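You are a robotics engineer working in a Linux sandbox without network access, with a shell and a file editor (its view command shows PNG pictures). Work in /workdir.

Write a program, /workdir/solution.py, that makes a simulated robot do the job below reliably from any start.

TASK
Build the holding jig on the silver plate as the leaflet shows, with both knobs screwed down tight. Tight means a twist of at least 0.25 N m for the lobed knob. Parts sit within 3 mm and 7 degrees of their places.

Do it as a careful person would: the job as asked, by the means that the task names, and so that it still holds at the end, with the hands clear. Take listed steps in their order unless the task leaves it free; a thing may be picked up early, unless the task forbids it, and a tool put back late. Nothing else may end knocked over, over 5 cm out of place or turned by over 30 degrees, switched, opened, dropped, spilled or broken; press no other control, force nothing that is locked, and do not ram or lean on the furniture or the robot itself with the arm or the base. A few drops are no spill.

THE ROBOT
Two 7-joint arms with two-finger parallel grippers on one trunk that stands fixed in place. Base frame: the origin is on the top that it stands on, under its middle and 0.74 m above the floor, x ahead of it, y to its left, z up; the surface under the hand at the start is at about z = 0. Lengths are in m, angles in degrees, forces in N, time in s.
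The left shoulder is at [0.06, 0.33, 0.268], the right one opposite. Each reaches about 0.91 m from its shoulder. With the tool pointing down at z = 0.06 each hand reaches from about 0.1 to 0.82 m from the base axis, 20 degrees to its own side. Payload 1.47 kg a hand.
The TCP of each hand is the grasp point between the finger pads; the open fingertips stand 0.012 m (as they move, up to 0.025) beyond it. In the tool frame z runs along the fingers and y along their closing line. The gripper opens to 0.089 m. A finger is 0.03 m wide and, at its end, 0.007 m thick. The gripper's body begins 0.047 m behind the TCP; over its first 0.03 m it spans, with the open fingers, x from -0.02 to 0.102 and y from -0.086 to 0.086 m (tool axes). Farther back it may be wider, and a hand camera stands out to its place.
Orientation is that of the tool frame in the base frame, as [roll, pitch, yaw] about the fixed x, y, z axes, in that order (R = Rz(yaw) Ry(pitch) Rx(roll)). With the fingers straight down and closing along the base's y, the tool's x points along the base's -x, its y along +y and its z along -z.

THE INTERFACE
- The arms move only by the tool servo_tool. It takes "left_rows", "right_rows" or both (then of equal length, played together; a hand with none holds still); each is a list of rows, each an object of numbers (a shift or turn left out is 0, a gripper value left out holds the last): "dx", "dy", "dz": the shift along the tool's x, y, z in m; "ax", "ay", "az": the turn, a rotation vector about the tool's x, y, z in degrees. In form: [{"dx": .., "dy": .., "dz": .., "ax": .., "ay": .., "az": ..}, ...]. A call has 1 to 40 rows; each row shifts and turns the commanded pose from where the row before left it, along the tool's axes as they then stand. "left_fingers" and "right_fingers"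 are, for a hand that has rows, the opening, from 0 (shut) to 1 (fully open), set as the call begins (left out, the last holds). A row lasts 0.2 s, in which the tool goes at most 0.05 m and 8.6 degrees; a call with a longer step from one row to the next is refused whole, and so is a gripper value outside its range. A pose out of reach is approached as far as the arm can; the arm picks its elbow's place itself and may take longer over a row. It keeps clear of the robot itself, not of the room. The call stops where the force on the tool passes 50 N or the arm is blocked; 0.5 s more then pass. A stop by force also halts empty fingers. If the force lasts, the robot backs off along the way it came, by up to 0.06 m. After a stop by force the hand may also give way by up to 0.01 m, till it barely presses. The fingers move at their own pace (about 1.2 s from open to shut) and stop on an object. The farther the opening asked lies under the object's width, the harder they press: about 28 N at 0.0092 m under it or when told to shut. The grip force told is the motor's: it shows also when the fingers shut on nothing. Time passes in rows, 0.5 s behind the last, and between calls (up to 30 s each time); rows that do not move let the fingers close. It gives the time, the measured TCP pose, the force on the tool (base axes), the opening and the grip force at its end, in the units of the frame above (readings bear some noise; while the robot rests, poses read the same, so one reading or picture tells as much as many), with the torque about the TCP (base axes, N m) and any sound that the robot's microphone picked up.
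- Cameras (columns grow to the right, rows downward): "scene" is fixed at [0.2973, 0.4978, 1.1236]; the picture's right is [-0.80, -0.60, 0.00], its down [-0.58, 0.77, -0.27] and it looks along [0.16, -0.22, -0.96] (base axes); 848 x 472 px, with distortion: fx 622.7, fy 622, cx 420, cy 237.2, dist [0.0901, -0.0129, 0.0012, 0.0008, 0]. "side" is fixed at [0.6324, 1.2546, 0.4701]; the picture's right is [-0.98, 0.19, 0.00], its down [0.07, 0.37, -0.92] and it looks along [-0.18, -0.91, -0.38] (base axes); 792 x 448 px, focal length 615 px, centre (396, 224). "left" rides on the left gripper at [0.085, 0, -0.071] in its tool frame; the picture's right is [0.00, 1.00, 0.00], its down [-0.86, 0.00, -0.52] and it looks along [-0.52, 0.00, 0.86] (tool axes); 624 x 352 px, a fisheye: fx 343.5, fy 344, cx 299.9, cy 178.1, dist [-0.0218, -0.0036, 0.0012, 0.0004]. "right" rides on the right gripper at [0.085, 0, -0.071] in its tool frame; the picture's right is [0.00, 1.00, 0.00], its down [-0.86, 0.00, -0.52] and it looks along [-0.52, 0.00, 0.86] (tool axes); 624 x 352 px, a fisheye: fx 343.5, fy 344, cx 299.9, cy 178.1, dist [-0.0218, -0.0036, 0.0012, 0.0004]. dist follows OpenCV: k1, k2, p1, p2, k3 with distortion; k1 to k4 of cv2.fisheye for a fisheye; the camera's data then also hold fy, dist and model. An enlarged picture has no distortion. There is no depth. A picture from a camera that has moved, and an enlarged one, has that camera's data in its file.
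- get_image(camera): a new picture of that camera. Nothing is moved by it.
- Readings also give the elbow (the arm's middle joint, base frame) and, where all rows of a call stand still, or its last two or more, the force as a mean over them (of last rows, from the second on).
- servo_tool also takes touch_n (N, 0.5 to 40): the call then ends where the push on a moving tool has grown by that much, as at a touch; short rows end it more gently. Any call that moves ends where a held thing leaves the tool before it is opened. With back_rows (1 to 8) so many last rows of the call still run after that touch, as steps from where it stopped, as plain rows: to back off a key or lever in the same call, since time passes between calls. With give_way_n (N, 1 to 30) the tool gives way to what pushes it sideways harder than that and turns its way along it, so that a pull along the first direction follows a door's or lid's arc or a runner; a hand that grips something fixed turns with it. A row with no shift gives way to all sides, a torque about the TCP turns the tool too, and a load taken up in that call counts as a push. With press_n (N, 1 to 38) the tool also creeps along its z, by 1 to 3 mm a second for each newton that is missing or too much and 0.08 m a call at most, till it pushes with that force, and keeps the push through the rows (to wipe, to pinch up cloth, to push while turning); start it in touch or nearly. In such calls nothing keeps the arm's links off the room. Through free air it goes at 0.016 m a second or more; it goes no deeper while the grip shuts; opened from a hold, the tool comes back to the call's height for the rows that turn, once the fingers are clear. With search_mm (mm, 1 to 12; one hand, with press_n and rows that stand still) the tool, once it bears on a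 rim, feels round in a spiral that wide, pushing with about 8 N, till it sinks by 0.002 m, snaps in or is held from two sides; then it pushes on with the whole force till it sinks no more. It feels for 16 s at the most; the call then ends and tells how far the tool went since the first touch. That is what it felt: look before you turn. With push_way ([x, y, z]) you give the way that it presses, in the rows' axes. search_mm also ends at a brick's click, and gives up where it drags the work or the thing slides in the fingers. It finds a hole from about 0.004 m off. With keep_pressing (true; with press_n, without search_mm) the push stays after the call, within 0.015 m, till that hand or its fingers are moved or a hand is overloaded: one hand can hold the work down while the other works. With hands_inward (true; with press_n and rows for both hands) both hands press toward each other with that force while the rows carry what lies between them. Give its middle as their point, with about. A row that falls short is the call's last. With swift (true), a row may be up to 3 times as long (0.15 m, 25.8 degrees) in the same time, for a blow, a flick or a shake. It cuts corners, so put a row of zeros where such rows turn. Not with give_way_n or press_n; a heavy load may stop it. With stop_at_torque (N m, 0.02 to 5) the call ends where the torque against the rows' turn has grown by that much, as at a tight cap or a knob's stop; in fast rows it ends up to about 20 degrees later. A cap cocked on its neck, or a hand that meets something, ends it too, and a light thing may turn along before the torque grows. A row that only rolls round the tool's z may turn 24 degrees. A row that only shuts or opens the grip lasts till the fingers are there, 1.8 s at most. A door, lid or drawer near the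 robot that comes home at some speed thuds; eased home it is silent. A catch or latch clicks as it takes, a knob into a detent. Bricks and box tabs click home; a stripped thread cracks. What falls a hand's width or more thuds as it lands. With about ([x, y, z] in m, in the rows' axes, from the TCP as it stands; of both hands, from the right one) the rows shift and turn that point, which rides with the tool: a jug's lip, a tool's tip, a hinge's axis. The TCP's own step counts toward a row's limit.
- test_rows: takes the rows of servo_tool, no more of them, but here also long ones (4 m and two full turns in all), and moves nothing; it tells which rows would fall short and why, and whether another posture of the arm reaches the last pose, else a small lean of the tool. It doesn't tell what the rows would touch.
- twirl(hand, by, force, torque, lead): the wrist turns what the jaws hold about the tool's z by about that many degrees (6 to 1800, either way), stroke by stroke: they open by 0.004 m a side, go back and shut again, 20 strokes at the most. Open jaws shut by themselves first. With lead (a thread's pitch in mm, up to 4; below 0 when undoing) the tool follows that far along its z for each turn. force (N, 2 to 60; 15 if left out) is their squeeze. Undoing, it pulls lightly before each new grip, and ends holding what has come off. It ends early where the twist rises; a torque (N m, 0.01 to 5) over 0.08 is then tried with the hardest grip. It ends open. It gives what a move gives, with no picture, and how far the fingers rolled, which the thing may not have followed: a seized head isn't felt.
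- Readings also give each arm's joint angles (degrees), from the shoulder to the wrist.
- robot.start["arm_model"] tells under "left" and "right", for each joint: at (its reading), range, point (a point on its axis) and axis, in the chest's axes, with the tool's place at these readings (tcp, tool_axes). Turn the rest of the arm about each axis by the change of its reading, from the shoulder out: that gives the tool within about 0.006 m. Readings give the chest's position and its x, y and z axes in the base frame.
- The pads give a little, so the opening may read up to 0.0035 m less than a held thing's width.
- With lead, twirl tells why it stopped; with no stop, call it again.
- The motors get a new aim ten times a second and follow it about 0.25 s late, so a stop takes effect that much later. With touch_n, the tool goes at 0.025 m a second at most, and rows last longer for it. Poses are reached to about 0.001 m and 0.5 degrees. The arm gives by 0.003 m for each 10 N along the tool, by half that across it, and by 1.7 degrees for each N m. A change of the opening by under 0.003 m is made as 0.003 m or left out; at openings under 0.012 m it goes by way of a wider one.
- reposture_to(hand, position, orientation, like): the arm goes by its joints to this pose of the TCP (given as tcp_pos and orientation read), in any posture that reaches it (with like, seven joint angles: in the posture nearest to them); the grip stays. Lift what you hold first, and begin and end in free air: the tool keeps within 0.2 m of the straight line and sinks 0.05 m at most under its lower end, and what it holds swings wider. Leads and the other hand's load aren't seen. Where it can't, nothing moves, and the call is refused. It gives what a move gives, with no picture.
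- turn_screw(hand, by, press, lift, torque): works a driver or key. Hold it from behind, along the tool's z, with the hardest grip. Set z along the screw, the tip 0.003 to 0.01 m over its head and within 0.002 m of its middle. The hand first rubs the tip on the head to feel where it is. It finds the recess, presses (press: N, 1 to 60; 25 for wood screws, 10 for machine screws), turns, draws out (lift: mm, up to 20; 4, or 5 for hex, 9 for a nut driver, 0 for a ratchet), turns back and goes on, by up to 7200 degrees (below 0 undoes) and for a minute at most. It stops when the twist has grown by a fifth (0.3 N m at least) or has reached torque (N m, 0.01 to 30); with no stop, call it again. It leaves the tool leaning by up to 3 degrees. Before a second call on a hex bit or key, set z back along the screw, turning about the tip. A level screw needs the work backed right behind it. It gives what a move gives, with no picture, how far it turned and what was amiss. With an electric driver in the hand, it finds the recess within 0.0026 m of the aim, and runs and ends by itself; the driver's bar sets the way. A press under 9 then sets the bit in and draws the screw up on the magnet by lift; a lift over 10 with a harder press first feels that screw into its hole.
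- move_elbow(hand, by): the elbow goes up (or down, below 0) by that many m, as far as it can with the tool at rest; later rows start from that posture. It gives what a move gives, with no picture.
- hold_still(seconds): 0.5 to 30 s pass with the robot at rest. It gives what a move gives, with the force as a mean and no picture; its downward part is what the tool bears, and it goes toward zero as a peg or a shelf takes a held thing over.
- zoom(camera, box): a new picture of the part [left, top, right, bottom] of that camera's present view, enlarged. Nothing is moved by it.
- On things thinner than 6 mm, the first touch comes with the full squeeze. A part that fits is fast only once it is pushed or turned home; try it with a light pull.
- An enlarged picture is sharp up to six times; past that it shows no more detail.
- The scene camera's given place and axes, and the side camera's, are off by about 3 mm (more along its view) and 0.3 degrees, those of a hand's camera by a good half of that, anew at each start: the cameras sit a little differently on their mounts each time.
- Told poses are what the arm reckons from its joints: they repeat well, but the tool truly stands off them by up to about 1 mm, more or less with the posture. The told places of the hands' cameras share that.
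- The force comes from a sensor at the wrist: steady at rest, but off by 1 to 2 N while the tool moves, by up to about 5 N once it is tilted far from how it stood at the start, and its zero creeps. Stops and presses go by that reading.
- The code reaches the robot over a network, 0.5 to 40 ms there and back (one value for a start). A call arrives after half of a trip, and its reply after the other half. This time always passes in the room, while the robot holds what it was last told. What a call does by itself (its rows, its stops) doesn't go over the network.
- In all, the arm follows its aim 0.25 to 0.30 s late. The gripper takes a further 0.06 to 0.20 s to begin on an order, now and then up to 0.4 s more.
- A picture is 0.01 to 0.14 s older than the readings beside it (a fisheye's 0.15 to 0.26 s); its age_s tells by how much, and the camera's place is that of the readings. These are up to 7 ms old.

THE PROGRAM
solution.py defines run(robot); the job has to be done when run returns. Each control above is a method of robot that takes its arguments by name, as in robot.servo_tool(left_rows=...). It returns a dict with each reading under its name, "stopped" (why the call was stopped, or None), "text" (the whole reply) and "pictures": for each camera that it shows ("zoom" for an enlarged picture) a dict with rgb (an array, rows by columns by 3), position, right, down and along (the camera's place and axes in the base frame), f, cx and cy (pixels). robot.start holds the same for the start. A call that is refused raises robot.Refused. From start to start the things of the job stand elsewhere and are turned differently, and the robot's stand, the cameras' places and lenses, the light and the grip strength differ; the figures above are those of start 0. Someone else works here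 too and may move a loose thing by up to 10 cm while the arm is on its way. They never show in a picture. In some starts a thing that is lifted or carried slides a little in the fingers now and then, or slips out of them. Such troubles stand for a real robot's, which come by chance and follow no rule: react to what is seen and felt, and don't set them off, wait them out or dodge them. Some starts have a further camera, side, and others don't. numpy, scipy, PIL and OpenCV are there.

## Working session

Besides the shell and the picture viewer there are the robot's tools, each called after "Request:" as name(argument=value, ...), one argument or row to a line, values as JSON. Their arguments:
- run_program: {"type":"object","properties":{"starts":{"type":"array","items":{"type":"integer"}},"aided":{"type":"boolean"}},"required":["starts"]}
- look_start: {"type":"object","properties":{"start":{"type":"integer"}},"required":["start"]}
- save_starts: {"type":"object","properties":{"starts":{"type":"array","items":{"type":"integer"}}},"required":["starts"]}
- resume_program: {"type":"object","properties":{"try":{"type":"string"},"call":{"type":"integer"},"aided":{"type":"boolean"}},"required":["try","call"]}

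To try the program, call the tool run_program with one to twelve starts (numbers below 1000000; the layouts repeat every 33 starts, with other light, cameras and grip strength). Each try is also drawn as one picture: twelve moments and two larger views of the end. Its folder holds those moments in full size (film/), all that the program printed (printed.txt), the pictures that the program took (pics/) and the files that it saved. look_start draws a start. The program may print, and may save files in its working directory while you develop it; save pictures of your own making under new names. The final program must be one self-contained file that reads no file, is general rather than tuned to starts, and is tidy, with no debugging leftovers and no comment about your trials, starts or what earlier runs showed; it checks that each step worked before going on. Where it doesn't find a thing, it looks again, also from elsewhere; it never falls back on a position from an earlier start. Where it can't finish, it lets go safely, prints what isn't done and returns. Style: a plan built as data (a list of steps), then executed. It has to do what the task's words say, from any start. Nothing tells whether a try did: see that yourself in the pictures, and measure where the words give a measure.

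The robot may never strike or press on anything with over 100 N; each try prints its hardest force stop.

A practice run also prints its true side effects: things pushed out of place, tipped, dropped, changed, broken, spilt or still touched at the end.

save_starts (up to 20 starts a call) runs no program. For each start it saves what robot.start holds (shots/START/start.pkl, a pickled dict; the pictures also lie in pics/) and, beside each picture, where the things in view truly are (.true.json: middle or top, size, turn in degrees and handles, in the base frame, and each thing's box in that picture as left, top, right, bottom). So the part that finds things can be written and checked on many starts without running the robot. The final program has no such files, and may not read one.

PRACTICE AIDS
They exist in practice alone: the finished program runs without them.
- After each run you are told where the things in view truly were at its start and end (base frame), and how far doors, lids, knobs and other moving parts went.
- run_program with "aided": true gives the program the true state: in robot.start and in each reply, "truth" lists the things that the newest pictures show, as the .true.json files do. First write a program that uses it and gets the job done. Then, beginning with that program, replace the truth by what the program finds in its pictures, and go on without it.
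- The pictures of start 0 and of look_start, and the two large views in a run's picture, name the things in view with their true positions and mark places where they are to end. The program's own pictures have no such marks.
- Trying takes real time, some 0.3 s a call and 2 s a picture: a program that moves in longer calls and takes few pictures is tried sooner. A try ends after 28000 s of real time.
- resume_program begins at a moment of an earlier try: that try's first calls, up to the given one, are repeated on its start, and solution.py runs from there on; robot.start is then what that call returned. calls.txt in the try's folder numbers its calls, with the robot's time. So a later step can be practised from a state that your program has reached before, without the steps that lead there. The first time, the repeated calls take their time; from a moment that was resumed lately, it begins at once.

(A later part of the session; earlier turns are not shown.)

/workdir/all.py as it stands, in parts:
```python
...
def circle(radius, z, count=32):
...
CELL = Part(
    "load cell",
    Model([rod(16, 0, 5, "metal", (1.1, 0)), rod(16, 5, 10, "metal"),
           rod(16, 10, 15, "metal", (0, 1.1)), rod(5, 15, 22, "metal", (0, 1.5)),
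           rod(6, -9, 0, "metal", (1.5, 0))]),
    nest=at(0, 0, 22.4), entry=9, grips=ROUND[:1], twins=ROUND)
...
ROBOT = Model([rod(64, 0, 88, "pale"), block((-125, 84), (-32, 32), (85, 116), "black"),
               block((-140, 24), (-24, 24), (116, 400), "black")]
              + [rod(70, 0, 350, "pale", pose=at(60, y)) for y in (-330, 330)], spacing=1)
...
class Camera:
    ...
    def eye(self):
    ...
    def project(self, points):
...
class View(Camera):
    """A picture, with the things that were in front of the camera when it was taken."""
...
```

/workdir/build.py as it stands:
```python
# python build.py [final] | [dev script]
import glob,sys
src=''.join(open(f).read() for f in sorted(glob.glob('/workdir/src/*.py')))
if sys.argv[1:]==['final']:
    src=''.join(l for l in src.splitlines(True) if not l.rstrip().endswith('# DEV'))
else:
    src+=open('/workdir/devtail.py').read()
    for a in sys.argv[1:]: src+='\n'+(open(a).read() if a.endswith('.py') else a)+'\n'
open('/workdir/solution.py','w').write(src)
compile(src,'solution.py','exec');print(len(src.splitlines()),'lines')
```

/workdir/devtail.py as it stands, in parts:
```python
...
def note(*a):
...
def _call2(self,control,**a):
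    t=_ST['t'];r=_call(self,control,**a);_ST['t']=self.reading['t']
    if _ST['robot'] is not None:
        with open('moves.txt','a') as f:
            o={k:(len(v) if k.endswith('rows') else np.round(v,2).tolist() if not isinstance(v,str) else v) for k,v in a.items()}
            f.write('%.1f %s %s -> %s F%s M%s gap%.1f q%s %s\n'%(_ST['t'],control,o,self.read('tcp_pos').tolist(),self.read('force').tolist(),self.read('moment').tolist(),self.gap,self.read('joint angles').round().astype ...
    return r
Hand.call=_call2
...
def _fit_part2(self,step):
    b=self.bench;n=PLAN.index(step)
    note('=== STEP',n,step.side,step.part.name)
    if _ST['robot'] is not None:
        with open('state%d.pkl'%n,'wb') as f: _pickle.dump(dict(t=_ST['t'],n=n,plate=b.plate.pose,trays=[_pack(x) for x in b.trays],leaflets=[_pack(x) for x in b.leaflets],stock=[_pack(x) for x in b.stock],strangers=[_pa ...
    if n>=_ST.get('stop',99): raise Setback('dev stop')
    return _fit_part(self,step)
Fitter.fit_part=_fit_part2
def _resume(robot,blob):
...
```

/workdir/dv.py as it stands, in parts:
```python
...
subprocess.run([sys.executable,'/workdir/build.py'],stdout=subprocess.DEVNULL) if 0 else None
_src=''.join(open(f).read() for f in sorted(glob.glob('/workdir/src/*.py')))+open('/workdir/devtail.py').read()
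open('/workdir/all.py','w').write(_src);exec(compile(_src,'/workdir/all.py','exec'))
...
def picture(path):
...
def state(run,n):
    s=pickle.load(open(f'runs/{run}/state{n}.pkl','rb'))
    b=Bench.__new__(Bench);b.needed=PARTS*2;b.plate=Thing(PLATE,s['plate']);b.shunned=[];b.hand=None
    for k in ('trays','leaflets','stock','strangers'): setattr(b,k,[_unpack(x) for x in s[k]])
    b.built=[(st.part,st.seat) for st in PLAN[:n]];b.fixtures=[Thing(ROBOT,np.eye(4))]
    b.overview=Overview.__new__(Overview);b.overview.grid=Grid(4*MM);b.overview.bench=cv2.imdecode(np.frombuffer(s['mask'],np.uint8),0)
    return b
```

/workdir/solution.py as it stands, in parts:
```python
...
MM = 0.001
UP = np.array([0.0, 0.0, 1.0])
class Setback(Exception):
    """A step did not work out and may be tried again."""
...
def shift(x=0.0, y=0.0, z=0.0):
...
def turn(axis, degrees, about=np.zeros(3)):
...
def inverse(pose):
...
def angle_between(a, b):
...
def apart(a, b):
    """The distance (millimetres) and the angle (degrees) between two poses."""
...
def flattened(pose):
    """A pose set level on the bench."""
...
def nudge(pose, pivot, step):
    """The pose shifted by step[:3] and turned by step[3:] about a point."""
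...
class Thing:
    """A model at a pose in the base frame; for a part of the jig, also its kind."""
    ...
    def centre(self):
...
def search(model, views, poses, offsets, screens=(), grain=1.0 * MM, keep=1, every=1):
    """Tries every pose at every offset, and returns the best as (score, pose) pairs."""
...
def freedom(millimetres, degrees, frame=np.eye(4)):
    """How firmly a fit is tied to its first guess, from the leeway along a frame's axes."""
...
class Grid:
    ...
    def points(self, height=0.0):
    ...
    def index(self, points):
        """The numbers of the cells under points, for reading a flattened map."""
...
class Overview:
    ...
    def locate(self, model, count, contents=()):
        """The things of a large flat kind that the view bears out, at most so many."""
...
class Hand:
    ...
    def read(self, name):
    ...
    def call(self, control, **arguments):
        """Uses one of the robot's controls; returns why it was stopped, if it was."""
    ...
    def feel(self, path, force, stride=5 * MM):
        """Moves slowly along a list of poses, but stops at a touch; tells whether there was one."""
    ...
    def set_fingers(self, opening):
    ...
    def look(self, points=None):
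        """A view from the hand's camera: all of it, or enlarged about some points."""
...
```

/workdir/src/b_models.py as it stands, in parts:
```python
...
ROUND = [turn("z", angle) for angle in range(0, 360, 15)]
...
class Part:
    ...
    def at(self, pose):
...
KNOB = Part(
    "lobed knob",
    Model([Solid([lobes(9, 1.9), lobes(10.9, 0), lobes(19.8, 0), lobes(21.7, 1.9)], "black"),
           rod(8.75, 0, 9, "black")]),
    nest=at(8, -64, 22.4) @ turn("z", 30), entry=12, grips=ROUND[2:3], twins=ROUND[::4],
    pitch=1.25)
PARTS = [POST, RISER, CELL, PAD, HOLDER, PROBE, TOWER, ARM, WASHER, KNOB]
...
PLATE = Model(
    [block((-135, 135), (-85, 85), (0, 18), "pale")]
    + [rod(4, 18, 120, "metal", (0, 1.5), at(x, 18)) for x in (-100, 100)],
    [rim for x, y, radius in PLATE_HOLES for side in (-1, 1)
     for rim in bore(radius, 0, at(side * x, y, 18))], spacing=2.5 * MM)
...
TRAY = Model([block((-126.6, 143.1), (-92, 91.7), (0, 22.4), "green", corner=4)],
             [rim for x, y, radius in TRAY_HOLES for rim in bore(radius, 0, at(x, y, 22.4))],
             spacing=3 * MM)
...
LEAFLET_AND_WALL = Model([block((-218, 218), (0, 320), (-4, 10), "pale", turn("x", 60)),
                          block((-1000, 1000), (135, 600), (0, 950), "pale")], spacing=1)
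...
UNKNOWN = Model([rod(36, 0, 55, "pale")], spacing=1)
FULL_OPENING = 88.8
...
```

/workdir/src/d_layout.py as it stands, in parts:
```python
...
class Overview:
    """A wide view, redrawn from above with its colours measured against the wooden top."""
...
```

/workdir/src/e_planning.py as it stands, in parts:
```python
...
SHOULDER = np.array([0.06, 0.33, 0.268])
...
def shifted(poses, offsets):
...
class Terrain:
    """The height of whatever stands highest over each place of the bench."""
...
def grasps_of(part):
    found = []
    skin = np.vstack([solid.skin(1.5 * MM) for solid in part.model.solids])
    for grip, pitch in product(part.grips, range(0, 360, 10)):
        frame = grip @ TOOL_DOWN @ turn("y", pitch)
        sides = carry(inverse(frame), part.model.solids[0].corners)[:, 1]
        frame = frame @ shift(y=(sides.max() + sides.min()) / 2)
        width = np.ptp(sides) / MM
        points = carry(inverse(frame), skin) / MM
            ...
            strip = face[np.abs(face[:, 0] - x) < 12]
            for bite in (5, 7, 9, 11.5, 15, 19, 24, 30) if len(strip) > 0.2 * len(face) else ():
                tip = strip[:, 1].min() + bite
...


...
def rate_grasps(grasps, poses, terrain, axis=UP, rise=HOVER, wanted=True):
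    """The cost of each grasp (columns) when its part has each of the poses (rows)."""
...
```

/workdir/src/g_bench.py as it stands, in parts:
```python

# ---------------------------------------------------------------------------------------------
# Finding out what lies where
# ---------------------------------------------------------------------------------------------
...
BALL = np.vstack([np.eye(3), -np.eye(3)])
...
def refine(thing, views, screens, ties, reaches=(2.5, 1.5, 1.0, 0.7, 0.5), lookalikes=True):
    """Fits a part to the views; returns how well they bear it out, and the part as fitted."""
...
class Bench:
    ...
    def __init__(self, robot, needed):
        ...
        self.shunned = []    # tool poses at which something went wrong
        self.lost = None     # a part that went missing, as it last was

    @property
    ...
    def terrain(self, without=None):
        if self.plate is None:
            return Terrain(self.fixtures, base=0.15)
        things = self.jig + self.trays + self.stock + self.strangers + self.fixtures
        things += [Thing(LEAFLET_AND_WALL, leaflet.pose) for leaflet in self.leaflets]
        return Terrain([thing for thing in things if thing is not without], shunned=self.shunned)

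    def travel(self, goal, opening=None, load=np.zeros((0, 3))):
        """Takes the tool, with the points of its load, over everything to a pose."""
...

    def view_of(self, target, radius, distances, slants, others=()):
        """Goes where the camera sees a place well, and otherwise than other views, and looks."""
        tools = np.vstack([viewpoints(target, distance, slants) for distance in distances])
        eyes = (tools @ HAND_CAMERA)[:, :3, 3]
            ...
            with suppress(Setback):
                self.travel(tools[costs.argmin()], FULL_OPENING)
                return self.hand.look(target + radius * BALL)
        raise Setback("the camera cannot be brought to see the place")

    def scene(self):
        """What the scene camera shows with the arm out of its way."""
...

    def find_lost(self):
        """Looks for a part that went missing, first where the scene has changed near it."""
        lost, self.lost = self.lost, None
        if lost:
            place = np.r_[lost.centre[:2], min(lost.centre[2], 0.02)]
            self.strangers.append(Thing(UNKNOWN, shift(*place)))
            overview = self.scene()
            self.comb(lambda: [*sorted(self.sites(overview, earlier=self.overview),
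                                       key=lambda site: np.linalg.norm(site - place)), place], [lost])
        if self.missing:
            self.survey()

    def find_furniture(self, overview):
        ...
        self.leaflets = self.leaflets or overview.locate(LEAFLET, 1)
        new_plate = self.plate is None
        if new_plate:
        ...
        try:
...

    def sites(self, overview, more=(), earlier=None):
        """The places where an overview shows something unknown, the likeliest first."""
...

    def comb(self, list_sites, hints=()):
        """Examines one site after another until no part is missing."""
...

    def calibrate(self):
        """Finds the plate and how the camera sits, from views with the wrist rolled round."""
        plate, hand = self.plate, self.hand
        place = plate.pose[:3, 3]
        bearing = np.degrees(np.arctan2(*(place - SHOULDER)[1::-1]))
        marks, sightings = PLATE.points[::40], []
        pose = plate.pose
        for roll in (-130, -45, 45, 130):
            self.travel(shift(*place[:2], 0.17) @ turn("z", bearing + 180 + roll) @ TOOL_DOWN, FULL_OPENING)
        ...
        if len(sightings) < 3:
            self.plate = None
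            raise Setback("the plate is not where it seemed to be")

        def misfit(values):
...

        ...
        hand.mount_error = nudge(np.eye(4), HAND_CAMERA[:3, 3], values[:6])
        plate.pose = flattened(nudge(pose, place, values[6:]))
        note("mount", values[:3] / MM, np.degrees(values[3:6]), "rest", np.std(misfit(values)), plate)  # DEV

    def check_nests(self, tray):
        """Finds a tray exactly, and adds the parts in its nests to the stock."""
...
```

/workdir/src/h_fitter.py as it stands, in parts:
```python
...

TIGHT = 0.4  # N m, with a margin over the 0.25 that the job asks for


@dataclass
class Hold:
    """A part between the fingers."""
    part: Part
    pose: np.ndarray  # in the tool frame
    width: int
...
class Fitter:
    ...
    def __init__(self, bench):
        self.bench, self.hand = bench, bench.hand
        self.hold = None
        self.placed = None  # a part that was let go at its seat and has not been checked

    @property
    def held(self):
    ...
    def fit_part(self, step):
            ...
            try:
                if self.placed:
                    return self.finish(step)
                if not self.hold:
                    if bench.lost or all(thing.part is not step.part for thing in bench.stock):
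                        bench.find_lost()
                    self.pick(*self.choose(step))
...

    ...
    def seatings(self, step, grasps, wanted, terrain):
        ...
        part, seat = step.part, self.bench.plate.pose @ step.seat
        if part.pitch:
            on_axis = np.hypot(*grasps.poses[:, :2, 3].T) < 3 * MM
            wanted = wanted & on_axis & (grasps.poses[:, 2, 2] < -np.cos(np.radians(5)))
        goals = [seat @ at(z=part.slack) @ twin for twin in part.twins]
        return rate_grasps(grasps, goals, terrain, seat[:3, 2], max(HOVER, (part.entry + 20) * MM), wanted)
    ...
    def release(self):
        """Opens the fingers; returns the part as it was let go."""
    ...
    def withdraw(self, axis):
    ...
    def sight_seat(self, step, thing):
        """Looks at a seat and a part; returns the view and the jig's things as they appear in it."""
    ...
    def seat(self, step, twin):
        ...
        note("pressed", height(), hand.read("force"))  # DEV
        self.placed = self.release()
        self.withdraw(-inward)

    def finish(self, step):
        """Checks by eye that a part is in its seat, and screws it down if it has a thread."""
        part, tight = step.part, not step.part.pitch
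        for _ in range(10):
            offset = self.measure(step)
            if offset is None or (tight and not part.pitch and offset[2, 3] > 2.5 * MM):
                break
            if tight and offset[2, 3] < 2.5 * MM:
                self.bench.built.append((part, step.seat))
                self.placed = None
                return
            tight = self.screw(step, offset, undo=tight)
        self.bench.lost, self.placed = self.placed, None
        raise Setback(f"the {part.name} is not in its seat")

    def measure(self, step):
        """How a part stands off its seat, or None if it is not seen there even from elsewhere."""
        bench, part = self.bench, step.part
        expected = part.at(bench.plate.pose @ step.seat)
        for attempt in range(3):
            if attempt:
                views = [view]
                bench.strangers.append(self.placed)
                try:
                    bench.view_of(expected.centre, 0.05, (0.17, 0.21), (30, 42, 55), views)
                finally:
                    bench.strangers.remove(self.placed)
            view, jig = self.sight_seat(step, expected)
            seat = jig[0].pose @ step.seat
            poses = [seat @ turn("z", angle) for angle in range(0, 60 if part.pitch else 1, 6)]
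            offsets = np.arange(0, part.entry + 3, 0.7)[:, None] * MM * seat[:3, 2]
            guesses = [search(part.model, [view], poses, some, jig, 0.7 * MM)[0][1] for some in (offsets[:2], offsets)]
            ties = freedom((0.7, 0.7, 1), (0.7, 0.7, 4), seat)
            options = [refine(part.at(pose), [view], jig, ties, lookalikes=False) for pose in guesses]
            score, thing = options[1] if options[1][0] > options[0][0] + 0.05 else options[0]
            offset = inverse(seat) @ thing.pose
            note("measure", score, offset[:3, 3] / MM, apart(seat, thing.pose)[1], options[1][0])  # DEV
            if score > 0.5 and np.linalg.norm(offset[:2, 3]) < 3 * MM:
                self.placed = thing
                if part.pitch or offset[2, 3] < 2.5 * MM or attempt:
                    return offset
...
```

```bash
cd /workdir && python - <<'EOF'
import re
def sub(path, old, new, count=1):
    s=open(path).read()
    assert s.count(old)>=1, (path, old)
    assert count!=1 or s.count(old)==1, (path, old, s.count(old))
    open(path,'w').write(s.replace(old,new))
h='src/h_fitter.py'; g='src/g_bench.py'
s=open(h).read()
a=s.index('    def finish(self, step):'); b=s.index('# ---------------------------------------------------------------------------------------------\n# The plan')
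s=s[:a]+'''    def finish(self, step):
        """Checks by eye that a part is in its seat, and screws it down if it has a thread."""
        bench, part = self.bench, step.part
        height = self.measure(step)
        if part.pitch and height < np.inf:
            self.screw(step, height + 4)
            height = self.measure(step)
            if SEATED < height < np.inf:
                self.screw(step, -2 * part.pitch)
                raise Setback(f"the {part.name} jammed on its thread")
        thing, bench.placed = bench.placed, None
        if height > SEATED:
            bench.lost = thing
            raise Setback(f"the {part.name} is not in its seat")
        bench.built.append((part, step.seat))

    def measure(self, step):
        """How high a part stands over its seat; infinite if it is not seen there from any side."""
        bench, part = self.bench, step.part
        expected, views = part.at(bench.plate.pose @ step.seat), []
        while len(views) < 3:
            if views:
                bench.face(expected.centre, (0.17, 0.21), (30, 42, 55), views)
            view, jig = self.sight_seat(step, expected)
            views.append(view)
            seat = jig[0].pose @ step.seat
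            poses = [seat @ turn("z", angle) for angle in range(0, 60 if part.pitch else 1, 6)]
            heights = np.arange(0, part.entry + 3, 0.7)[:, None] * MM * seat[:3, 2]
            ties = freedom((0.7, 0.7, 1), (0.7, 0.7, 4), seat)
            home, high = (refine(part.at(search(part.model, [view], poses, some, jig, 0.7 * MM)[0][1]),
                                 [view], jig, ties, lookalikes=False) for some in (heights[:2], heights))
            score, thing = high if high[0] > home[0] + 0.05 else home
            offset = (inverse(seat) @ thing.pose)[:3, 3] / MM
            note("measure", score, offset, apart(seat, thing.pose)[1], high[0])  # DEV
            if score > 0.45 and np.hypot(*offset[:2]) < 3:
                bench.placed = thing
                if offset[2] < SEATED or part.pitch or len(views) > 1:
                    return offset[2]
        return np.inf

    def screw(self, step, travel):
        """Turns a knob on its stud till it is tight, or back by a way given below zero."""
        bench, hand, part = self.bench, self.hand, step.part
        grasps, knob = grasps_of(part), bench.placed
        poses = [shifted(flattened(knob.pose), knob.pose[2, 3] * UP) @ twin for twin in part.twins]
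        wanted = on_axis(grasps) & (grasps.poses[:, 2, 3] > 30 * MM)
        costs = grasps.costs + rate_grasps(grasps, poses, bench.terrain(without=knob), wanted=wanted)
        if np.isinf(costs.min()):
            raise Setback(f"the {part.name} cannot be reached from above")
        row, column = np.unravel_index(costs.argmin(), costs.shape)
        tool, opening = poses[row] @ grasps.poses[column], grasps.openings[column]
        bench.travel(shifted(tool, 0.04 * UP), opening)
        hand.feel([shifted(tool, 0.035 * UP), tool], 6)
        if apart(hand.pose, tool)[0] > 3:
            raise Setback(f"the fingers did not get round the {part.name}")
        stopped = None
        for _ in range(6):
            left = travel - (tool[2, 3] - hand.pose[2, 3]) / MM
            degrees = float(np.clip(360 * left / part.pitch, -1800, 1800))
            if stopped or degrees * np.sign(travel) < 180:
                break
            stopped = hand.call("twirl", hand=hand.side, by=degrees, torque=TIGHT if travel > 0 else 1.0,
                                lead=float(np.copysign(part.pitch, travel)))
            note("twirl", degrees, stopped, (tool[2, 3] - hand.pose[2, 3]) / MM)  # DEV
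        hand.set_fingers(max(opening, hand.gap))
        self.withdraw(UP)
        if travel > 0 and "torque" not in (stopped or ""):
            raise Setback(f"the {part.name} has not come tight")


'''+s[b:]
open(h,'w').write(s)
sub(h,'TIGHT = 0.4  # N m, with a margin over the 0.25 that the job asks for\n','''TIGHT = 0.4   # N m, with a margin over the 0.25 that the job asks for
SEATED = 2.5  # how many millimetres over its seat a part may seem to stand


def on_axis(grasps):
    """Which grasps come straight down the part's own axis."""
    return (np.hypot(*grasps.poses[:, :2, 3].T) < 3 * MM) & (grasps.poses[:, 2, 2] < -0.99)
''')
sub(h,'''        if part.pitch:
            on_axis = np.hypot(*grasps.poses[:, :2, 3].T) < 3 * MM
            wanted = wanted & on_axis & (grasps.poses[:, 2, 2] < -np.cos(np.radians(5)))
''','''        if part.pitch:
            wanted = wanted & on_axis(grasps)
''')
sub(h,'''        self.hold = None
        self.placed = None  # a part that was let go at its seat and has not been checked
''','''        self.hold = None
''')
sub(h,'if self.placed:\n                    return self.finish(step)','if bench.placed:\n                    return self.finish(step)')
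sub(h,'bench.find_lost()','bench.find_lost(step.part.at(bench.plate.pose @ step.seat))')
sub(h,'self.placed = self.release()','self.bench.placed = self.release()')
sub(g,'''        self.lost = None     # a part that went missing, as it last was
''','''        self.placed = None   # a part that was let go at its seat and has not been checked
        self.lost = None     # a part that went missing, as it last was
''')
sub(g,'''        if self.plate is None:
            return Terrain(self.fixtures, base=0.15)
        things = self.jig + self.trays + self.stock + self.strangers + self.fixtures
        things += [Thing(LEAFLET_AND_WALL, leaflet.pose) for leaflet in self.leaflets]
        return Terrain([thing for thing in things if thing is not without], shunned=self.shunned)
''','''        things = self.fixtures + [Thing(LEAFLET_AND_WALL, leaflet.pose) for leaflet in self.leaflets]
        if self.plate is None:
            return Terrain(things, base=0.125)
        things += [*self.jig, *self.trays, *self.stock, *self.strangers, self.placed]
        return Terrain([thing for thing in things if thing not in (None, without)], shunned=self.shunned)
''')
sub(g,'''    def view_of(self, target, radius, distances, slants, others=()):
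        """Goes where the camera sees a place well, and otherwise than other views, and looks."""
''','''    def face(self, target, distances, slants, others=()):
        """Goes where the camera sees a place well, and from another side than other views."""
''')
sub(g,'''                self.travel(tools[costs.argmin()], FULL_OPENING)
                return self.hand.look(target + radius * BALL)
        raise Setback("the camera cannot be brought to see the place")
''','''                return self.travel(tools[costs.argmin()], FULL_OPENING)
        raise Setback("the camera cannot be brought to see the place")

    def view_of(self, target, radius, distances, slants, others=()):
        self.face(target, distances, slants, others)
        return self.hand.look(target + radius * BALL)
''')
sub(g,'''    def find_lost(self):
        """Looks for a part that went missing, first where the scene has changed near it."""
        lost, self.lost = self.lost, None
        if lost:
            place = np.r_[lost.centre[:2], min(lost.centre[2], 0.02)]
            self.strangers.append(Thing(UNKNOWN, shift(*place)))
            overview = self.scene()
            self.comb(lambda: [*sorted(self.sites(overview, earlier=self.overview),
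                                       key=lambda site: np.linalg.norm(site - place)), place], [lost])
''','''    def find_lost(self, hint):
        """Looks for a part that went missing, first where the scene has changed near it."""
        if self.lost:
            place = np.r_[self.lost.centre[:2], min(self.lost.centre[2], 0.02)]
            self.strangers.append(Thing(UNKNOWN, shift(*place)))
            overview = self.scene()
            self.comb(lambda: [*sorted(self.sites(overview, earlier=self.overview),
                                       key=lambda site: np.linalg.norm(site - place)), place],
                      [self.lost, hint])
            self.lost = None
''')
s=open(g).read()
a=s.index('        new_plate = self.plate is None'); b=s.index('    def sites(self')
s=s[:a]+'''        self.plate = self.plate or self.calibrate(overview.locate(PLATE, 1))
        trays = [tray for tray in (overview.locate(TRAY, 2, PARTS) if len(self.trays) < 2 else ())
                 if all(apart(tray.pose, known.pose)[0] > 150 for known in self.trays)]
        self.trays += trays
        nested = [part.at(tray.pose @ part.nest) for tray in trays for part in PARTS]
        self.strangers = nested + [Thing(UNKNOWN, shift(*site)) for site in self.sites(overview, nested)]
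        for tray in trays:
            with suppress(Setback):
                self.check_nests(tray)

'''+s[b:]
open(g,'w').write(s)
sub(g,'''    def calibrate(self):
        """Finds the plate and how the camera sits, from views with the wrist rolled round."""
        plate, hand = self.plate, self.hand
        place = plate.pose[:3, 3]
        bearing = np.degrees(np.arctan2(*(place - SHOULDER)[1::-1]))
        marks, sightings = PLATE.points[::40], []
        pose = plate.pose
''','''    def calibrate(self, guesses):
        """Finds the plate and how the camera sits, from views with the wrist rolled round."""
        if not guesses:
            raise Setback("the silver plate is not in view")
        hand, pose = self.hand, guesses[0].pose
        place = pose[:3, 3]
        bearing = np.degrees(np.arctan2(*(place - SHOULDER)[1::-1]))
        marks, sightings = PLATE.points[::40], []
''')
sub(g,'''            self.plate = None
            raise Setback("the plate is not where''','''            raise Setback("the plate is not where''')
sub(g,'''        plate.pose = flattened(nudge(pose, place, values[6:]))
        note("mount", values[:3] / MM, np.degrees(values[3:6]), "rest", np.std(misfit(values)), plate)  # DEV
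''','''        note("mount", values[:3] / MM, np.degrees(values[3:6]), "rest", np.std(misfit(values)), Thing(PLATE, pose))  # DEV
        return Thing(PLATE, flattened(nudge(pose, place, values[6:])))
''')
sub('src/b_models.py','twins=ROUND[::4],\n    pitch=1.25)','twins=ROUND[::4],\n    slack=8, pitch=1.25)')
sub('src/e_planning.py','for bite in (5, 7,','for bite in (3.5, 5, 7,')
d='devtail.py'
sub(d,"(self.reading['text'][:400].replace('\\n',' | ') if control!='servo_tool' or 'search_mm' in a else r or '')","' | '.join(l for l in self.reading['text'].split('\\n') if l and not l.startswith(('t:','left_','right_','chest ')))[:500]")
sub(d,"    if n>=_ST.get('stop',99): raise Setback('dev stop')\n","    if n>=_ST.get('stop',99): raise Setback('dev stop')\n    if n in _ST.get('skip',()): return\n")
sub('dv.py',"b.shunned=[];b.hand=None","b.shunned=[];b.hand=None;b.placed=b.lost=None")
EOF
python build.py; cat > t.py <<'EOF'
exec(open('dv.py').read())
for p in PARTS:
    t=time.time();g=grasps_of(p);print(p.name,len(g.poses),round(time.time()-t,2),set(zip(g.widths.tolist(),g.openings.tolist())),[(round(angle_between(r[:3,2],UP)),f) for r,f in p.rests])
g=grasps_of(KNOB);k=on_axis(g);print(g.poses[k][:,:3,3]/MM,g.costs[k])
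EOF
python t.py; python -m pyflakes solution.py 2>&1 | head
```

```text
2120 lines
stop post 1412 0.06 {(15, 25)} [(90, np.True_), (180, np.True_), (0, np.False_)]
riser block 6480 0.31 {(36, 46)} [(180, np.True_), (90, np.True_), (90, np.True_), (34, np.True_), (0, np.False_)]
load cell 1004 0.05 {(32, 42)} [(148, np.True_), (180, np.True_), (41, np.True_), (90, np.True_), (0, np.True_)]
rest pad 940 0.04 {(40, 50)} [(180, np.True_), (0, np.True_), (90, np.True_)]
probe holder 1762 0.13 {(28, 62), (30, 46)} [(110, np.True_), (95, np.True_), (95, np.True_), (92, np.True_), (160, np.True_), (31, np.True_), (34, np.True_), (38, np.False_), (38, np.False_)]
touch probe 1224 0.05 {(18, 28)} [(90, np.True_), (0, np.True_), (180, np.False_)]
clamp tower 6480 0.32 {(36, 46), (30, 40)} [(90, np.True_), (90, np.True_), (90, np.True_), (90, np.True_), (23, np.False_), (161, np.True_)]
clamp arm 5090 0.25 {(12, 34), (18, 28)} [(180, np.True_), (90, np.True_), (90, np.True_), (6, np.True_), (51, np.True_), (51, np.True_), (90, np.True_), (90, np.True_)]
brass washer 580 0.03 {(23, 33)} [(0, np.True_), (90, np.True_)]
lobed knob 644 0.03 {(38, 48)} [(180, np.True_), (0, np.True_), (53, np.True_), (48, np.False_), (48, np.False_), (90, np.True_)]
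[[-0.  -0.  40.4]
 [-0.  -0.  38.9]
 [-0.  -0.  36.9]
 [-0.  -0.  34.9]
 [-0.  -0.  32.4]
 [-0.  -0.  28.9]] [9.73 6.93 4.98 3.44 2.72 2.11]
python3.13: No module named pyflakes
```

```bash
cd /workdir && cat > lint.py <<'EOF'
# undefined names / unused definitions / long lines in the final build
import ast,builtins,glob,symtable,re,sys
src=''.join(open(f).read() for f in sorted(glob.glob('/workdir/src/*.py')))
src=''.join(l for l in src.splitlines(True) if not l.rstrip().endswith('# DEV'))
top=symtable.symtable(src,'x','exec');g={s.get_name() for s in top.get_symbols() if s.is_assigned() or s.is_imported()}
def walk(t):
    for s in t.get_symbols():
        if s.is_global() and s.is_referenced() and s.get_name() not in g and not hasattr(builtins,s.get_name()): print('undefined',s.get_name(),'in',t.get_name())
        if t.get_type()=='function' and s.is_local() and not s.is_referenced() and not s.get_name().startswith(('_','.')) and s.get_name()!='self' and not any(s.get_name() in [x.get_name() for x in c.get_symbols()] for c in desc(t)): print('unused local',s.get_name(),'in',t.get_name())
    for c in t.get_children(): walk(c)
def desc(t): return [x for c in t.get_children() for x in [c]+desc(c)]
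walk(top)
tree=ast.parse(src)
defs={n.name for n in ast.walk(tree) if isinstance(n,(ast.FunctionDef,ast.ClassDef))}|g
for d in sorted(defs):
    if len(re.findall(r'\b'+d+r'\b',src))<2 and not d.startswith('__'): print('unused',d)
attrs={n.attr for n in ast.walk(tree) if isinstance(n,ast.Attribute) and isinstance(n.ctx,ast.Store)}|defs|{n.target.id for n in ast.walk(tree) if isinstance(n,ast.AnnAssign)}
for n in ast.walk(tree):
    if isinstance(n,ast.Attribute) and n.attr not in attrs:
        b=n.value;name=b.id if isinstance(b,ast.Name) else b.attr if isinstance(b,ast.Attribute) else ''
        if name in('self','bench','hand','hold','part','step','thing','overview','terrain','fitter','view','model','grasps'): print('attr?',name,n.attr,n.lineno)
long=[i+1 for i,l in enumerate(src.splitlines()) if len(l)>100]
print(len(long),'long lines',long if 'v' in sys.argv else '')
EOF
python lint.py; cat > t.py <<'EOF'
exec(open('dv.py').read())
import os
run='013_start33';print(sorted(os.listdir('runs/'+run))[:30]);print(sorted(glob.glob('runs/'+run+'/pics/*scene.png')))
print(open('runs/'+run+'/log.txt').read()[-3000:])
EOF
python t.py
```

```text
unused local count in rod
unused local outline in slab
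unused local z in slab
unused local arc in block
unused local pose in bore
unused local depth in holds
unused local best in search
unused local along in find_edges
unused local motion in fit
unused local score in find
unused local labels in clutter
unused local target in viewpoints
unused local distance in viewpoints
unused local slants in viewpoints
unused local pose in refine
unused local ties in recognise
unused local pose in recognise
unused local known in missing
unused local point in things_near
unused local radius in things_near
unused local without in terrain
unused local slants in face
unused local error in misfit
unused local points in misfit
unused local neighbours in identify
unused local poses_over in identify
unused local part in poses_over
unused local at_rest in poses_over
unused local spot in resting_places
unused local ties in track
unused local pad in check_hold
unused local motion in sight_seat
59 long lines 
['calls.txt', 'film', 'film.png', 'log.txt', 'moves.txt', 'pics', 'printed.txt', 'solution.py', 'state0.pkl', 'state1.pkl', 'state2.pkl', 'state3.pkl', 'state4.pkl', 'state5.pkl', 'views.pkl']
['runs/013_start33/pics/000_scene.png', 'runs/013_start33/pics/004_scene.png', 'runs/013_start33/pics/096_scene.png', 'runs/013_start33/pics/173_scene.png']
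50) (0.40 0.40 1.40)
279 #30 deliver False 17.10
286 #31 hold 0.86 (0.50 -0.09 0.67) 0.65 slid 0.86 (0.36 -0.08 0.89) 0.80
292 #31 fetch riser block[462.1 628.2 17.0 y29.8 t89.7] 11.90 grasp (-0.00 -11.45 34.07) 30.00
299 #32 track riser block[461.6 628.6 16.9 y29.8 t90.1] 0.84 (0.67 0.35)
304 #32 grip 35.90 36 (0.86 -0.04 0.46) (1.10 -0.80 1.80)
306 #32 deliver True 1.48
312 #33 sight (0.59 -0.53 -0.08) 0.36
312 #33 hold 0.78 (0.10 0.25 0.62) 0.58 slid 0.78 (-0.08 0.26 0.80) 0.63
315 #33 felt 8.32 (-1.00 1.60 0.70)
318 #33 searched -0.08 (-0.20 0.50 1.40)
318 #33 pressed -0.08 (-4.30 1.30 12.50)
323 #33 follow 2.76 0.00
323 #34 sight (0.65 -0.62 0.38) 0.48
323 #34 confirm 0.92 (-0.45 -0.89 -1.01) 0.42
323 #34 === STEP 4 left load cell
323 #34 fetch load cell[725.3 416.3 15.2 y1.3 t0.8] 4.08 grasp (-0.00 0.00 26.94) 0.00
328 #35 track load cell[725.4 416.5 15.4 y106.3 t0.7] 0.82 (0.30 0.11)
333 #35 grip 31.40 32 (0.27 0.37 0.27) (0.90 0.40 0.60)
335 #35 deliver True 0.00
339 #36 sight (-0.06 -0.27 -0.12) 0.62
339 #36 hold 0.79 (0.08 0.22 -0.38) 0.28 slid 0.84 (0.78 0.33 -1.22) 0.18
342 #36 felt 0.38 (-0.80 0.10 3.00)
343 #36 pressed 0.28 (-3.90 0.00 9.70)
347 #37 sight (0.36 -0.04 -0.29) 0.54
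347 #37 confirm 0.83 (-0.09 0.53 1.03) 0.31
347 #37 === STEP 5 right load cell
347 #37 fetch load cell[362.0 18.9 15.1 y1.2 t0.3] 4.46 grasp (-0.00 0.00 26.94) 0.00
352 #38 track load cell[361.8 18.7 15.3 y46.1 t0.3] 0.82 (0.36 0.16)
356 #38 grip 31.40 32 (0.34 0.48 0.22) (1.10 0.30 0.40)
358 #38 deliver True 0.01
360 #38 SETBACK load cell the move was stopped in row 7 (left hand): the held thing left the tool; the commanded pose is now the measured one
368 #40 identify True load cell[522.0 114.7 16.1 y43.6 t89.5] 0.07
368 #40 identify False load cell[444.8 184.3 15.5 y159.7 t125.4] 0.15
377 #40 locate [0.87, 0.7]
377 #40 locate [0.35, 0.34]
377 #40 locate [0.35, 0.52]
377 #40 locate [0.3, 0.47]
377 #40 locate [0.19, 0.18]
383 #40 follow 1.87 0.36
383 #41 locate [0.73, 0.52]
383 #41 locate [0.41, 0.42]
383 #41 locate [0.51, 0.32]
383 #41 locate [0.25, 0.25]
383 #41 locate [0.17, 0.17]
390 #41 follow 1.83 0.36
392 #43 identify True load cell[830.4 228.6 16.2 y141.9 t90.2] 0.28
392 #43 identify False load cell[819.1 232.9 16.8 y-152.3 t49.5] 0.52
392 #43 SETBACK load cell no load cell can be grasped
392 #43 SETBACK load cell no load cell can be grasped
392 #43 SETBACK load cell no load cell can be grasped
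392 #43 SETBACK load cell no load cell can be grasped
392 #43 SETBACK load cell no load cell can be grasped
392 #43 SETBACK load cell no load cell can be grasped
392 #43 SETBACK load cell no load cell can be grasped
392 #43 SETBACK load cell no load cell can be grasped
392 #43 SETBACK load cell no load cell can be grasped
392 #43 SETBACK load cell no load cell can be grasped
392 #43 SETBACK load cell no load cell can be grasped
392 #43 SETBACK load cell no load cell can be grasped
392 #43 SETBACK load cell no load cell can be grasped
401 #43 follow 2.83 0.41
```

```bash
cd /workdir && grep -h "left the tool" runs/01[0-3]*/moves.txt | cut -c1-260; cat > t.py <<'EOF'
exec(open('dv.py').read())
run='013_start33'
def ov(k):
    p=picture(f'runs/{run}/pics/{k}_scene');return Overview(View(p,screens=[Thing(ROBOT,np.eye(4))]))
b0=state(run,0);b=state(run,5)
o0=ov('004');o0.contents=[t.part.at(t.pose) for t in b0.stock]
b.overview=o0
b.stock=[t for t in b.stock if t.part is not CELL]
t=time.time();o=ov('173');s=b.sites(o,earlier=o0);print([x/MM for x in s],time.time()-t)
img=cv2.cvtColor(o.view.picture['rgb'],cv2.COLOR_RGB2BGR)
for x in s: cv2.circle(img,tuple(map(int,o.view.project(x))),14,(0,0,255),1)
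print([x/MM for x in b.sites(o)])
m=cv2.resize(np.flipud(o.odd*200+o.shown*50).astype(np.uint8),None,fx=472/780,fy=472/780)
cv2.imwrite('v/a.png',np.hstack([img,cv2.cvtColor(m,cv2.COLOR_GRAY2BGR)]))
EOF
python t.py
```

```text
360.4 servo_tool {'left_rows': 16} -> [0.4819, 0.1453, 0.0954] F[0.8, 0.3, 0.6] M[-0.05, 0.14, 0.0] gap0.0 q[-6, 11, 30, 129, -8, 41, -88] stopped in row 7 (left hand): the held thing left the tool; the commanded pose is now the measured one
191.8 servo_tool {'left_rows': 7} -> [0.6301, 0.5308, 0.0846] F[-0.4, 0.1, 0.3] M[-0.02, -0.07, -0.01] gap0.0 q[-13, 35, -8, 93, 6, 53, -41] stopped in row 7 (left hand): the held thing left the tool; the commanded pose is now the measured one
433.4 servo_tool {'left_rows': 7, 'touch_n': 25} -> [0.3161, 0.0998, 0.135] F[-0.3, -0.3, 0.3] M[0.03, -0.07, -0.02] gap0.0 q[22, -17, 20, 150, 8, 46, 80] stopped in row 3 (left hand): the held thing left the tool; the commanded pose is now the measured one
138.9 servo_tool {'left_rows': 7} -> [0.7021, 0.3913, 0.0768] F[-0.2, -0.2, -0.1] M[0.05, -0.02, 0.01] gap2.4 q[-4, 35, -5, 99, 28, 33, 120] stopped in row 7 (left hand): the held thing left the tool; the commanded pose is now the measured one
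[array([ 76.55, 215.06,   0.  ]), array([138.13, 292.84,   0.  ]), array([461.59,  59.43,   0.  ])] 0.5857720375061035
[array([ 99.54, 249.26,   0.  ])]
```

View /workdir/v/a.png

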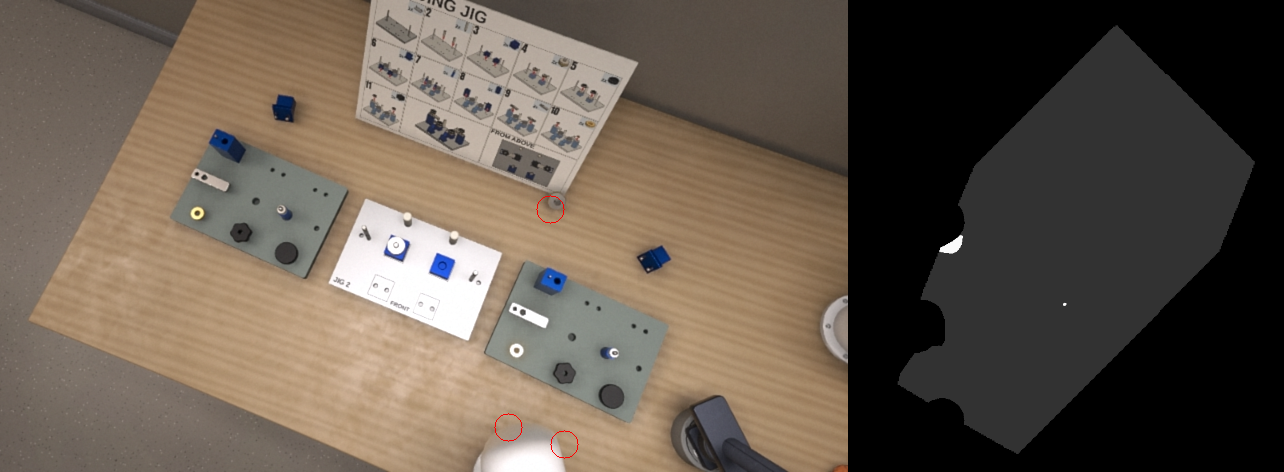

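```bash
cd /workdir && python build.py "_ST['skip']=set(range(20))-{8,9,12,14,16,18}" && nproc && free -g | head -2
```

```text
2122 lines
2
               total        used        free      shared  buff/cache   available
Mem:               3           0           3           0           0           3
```

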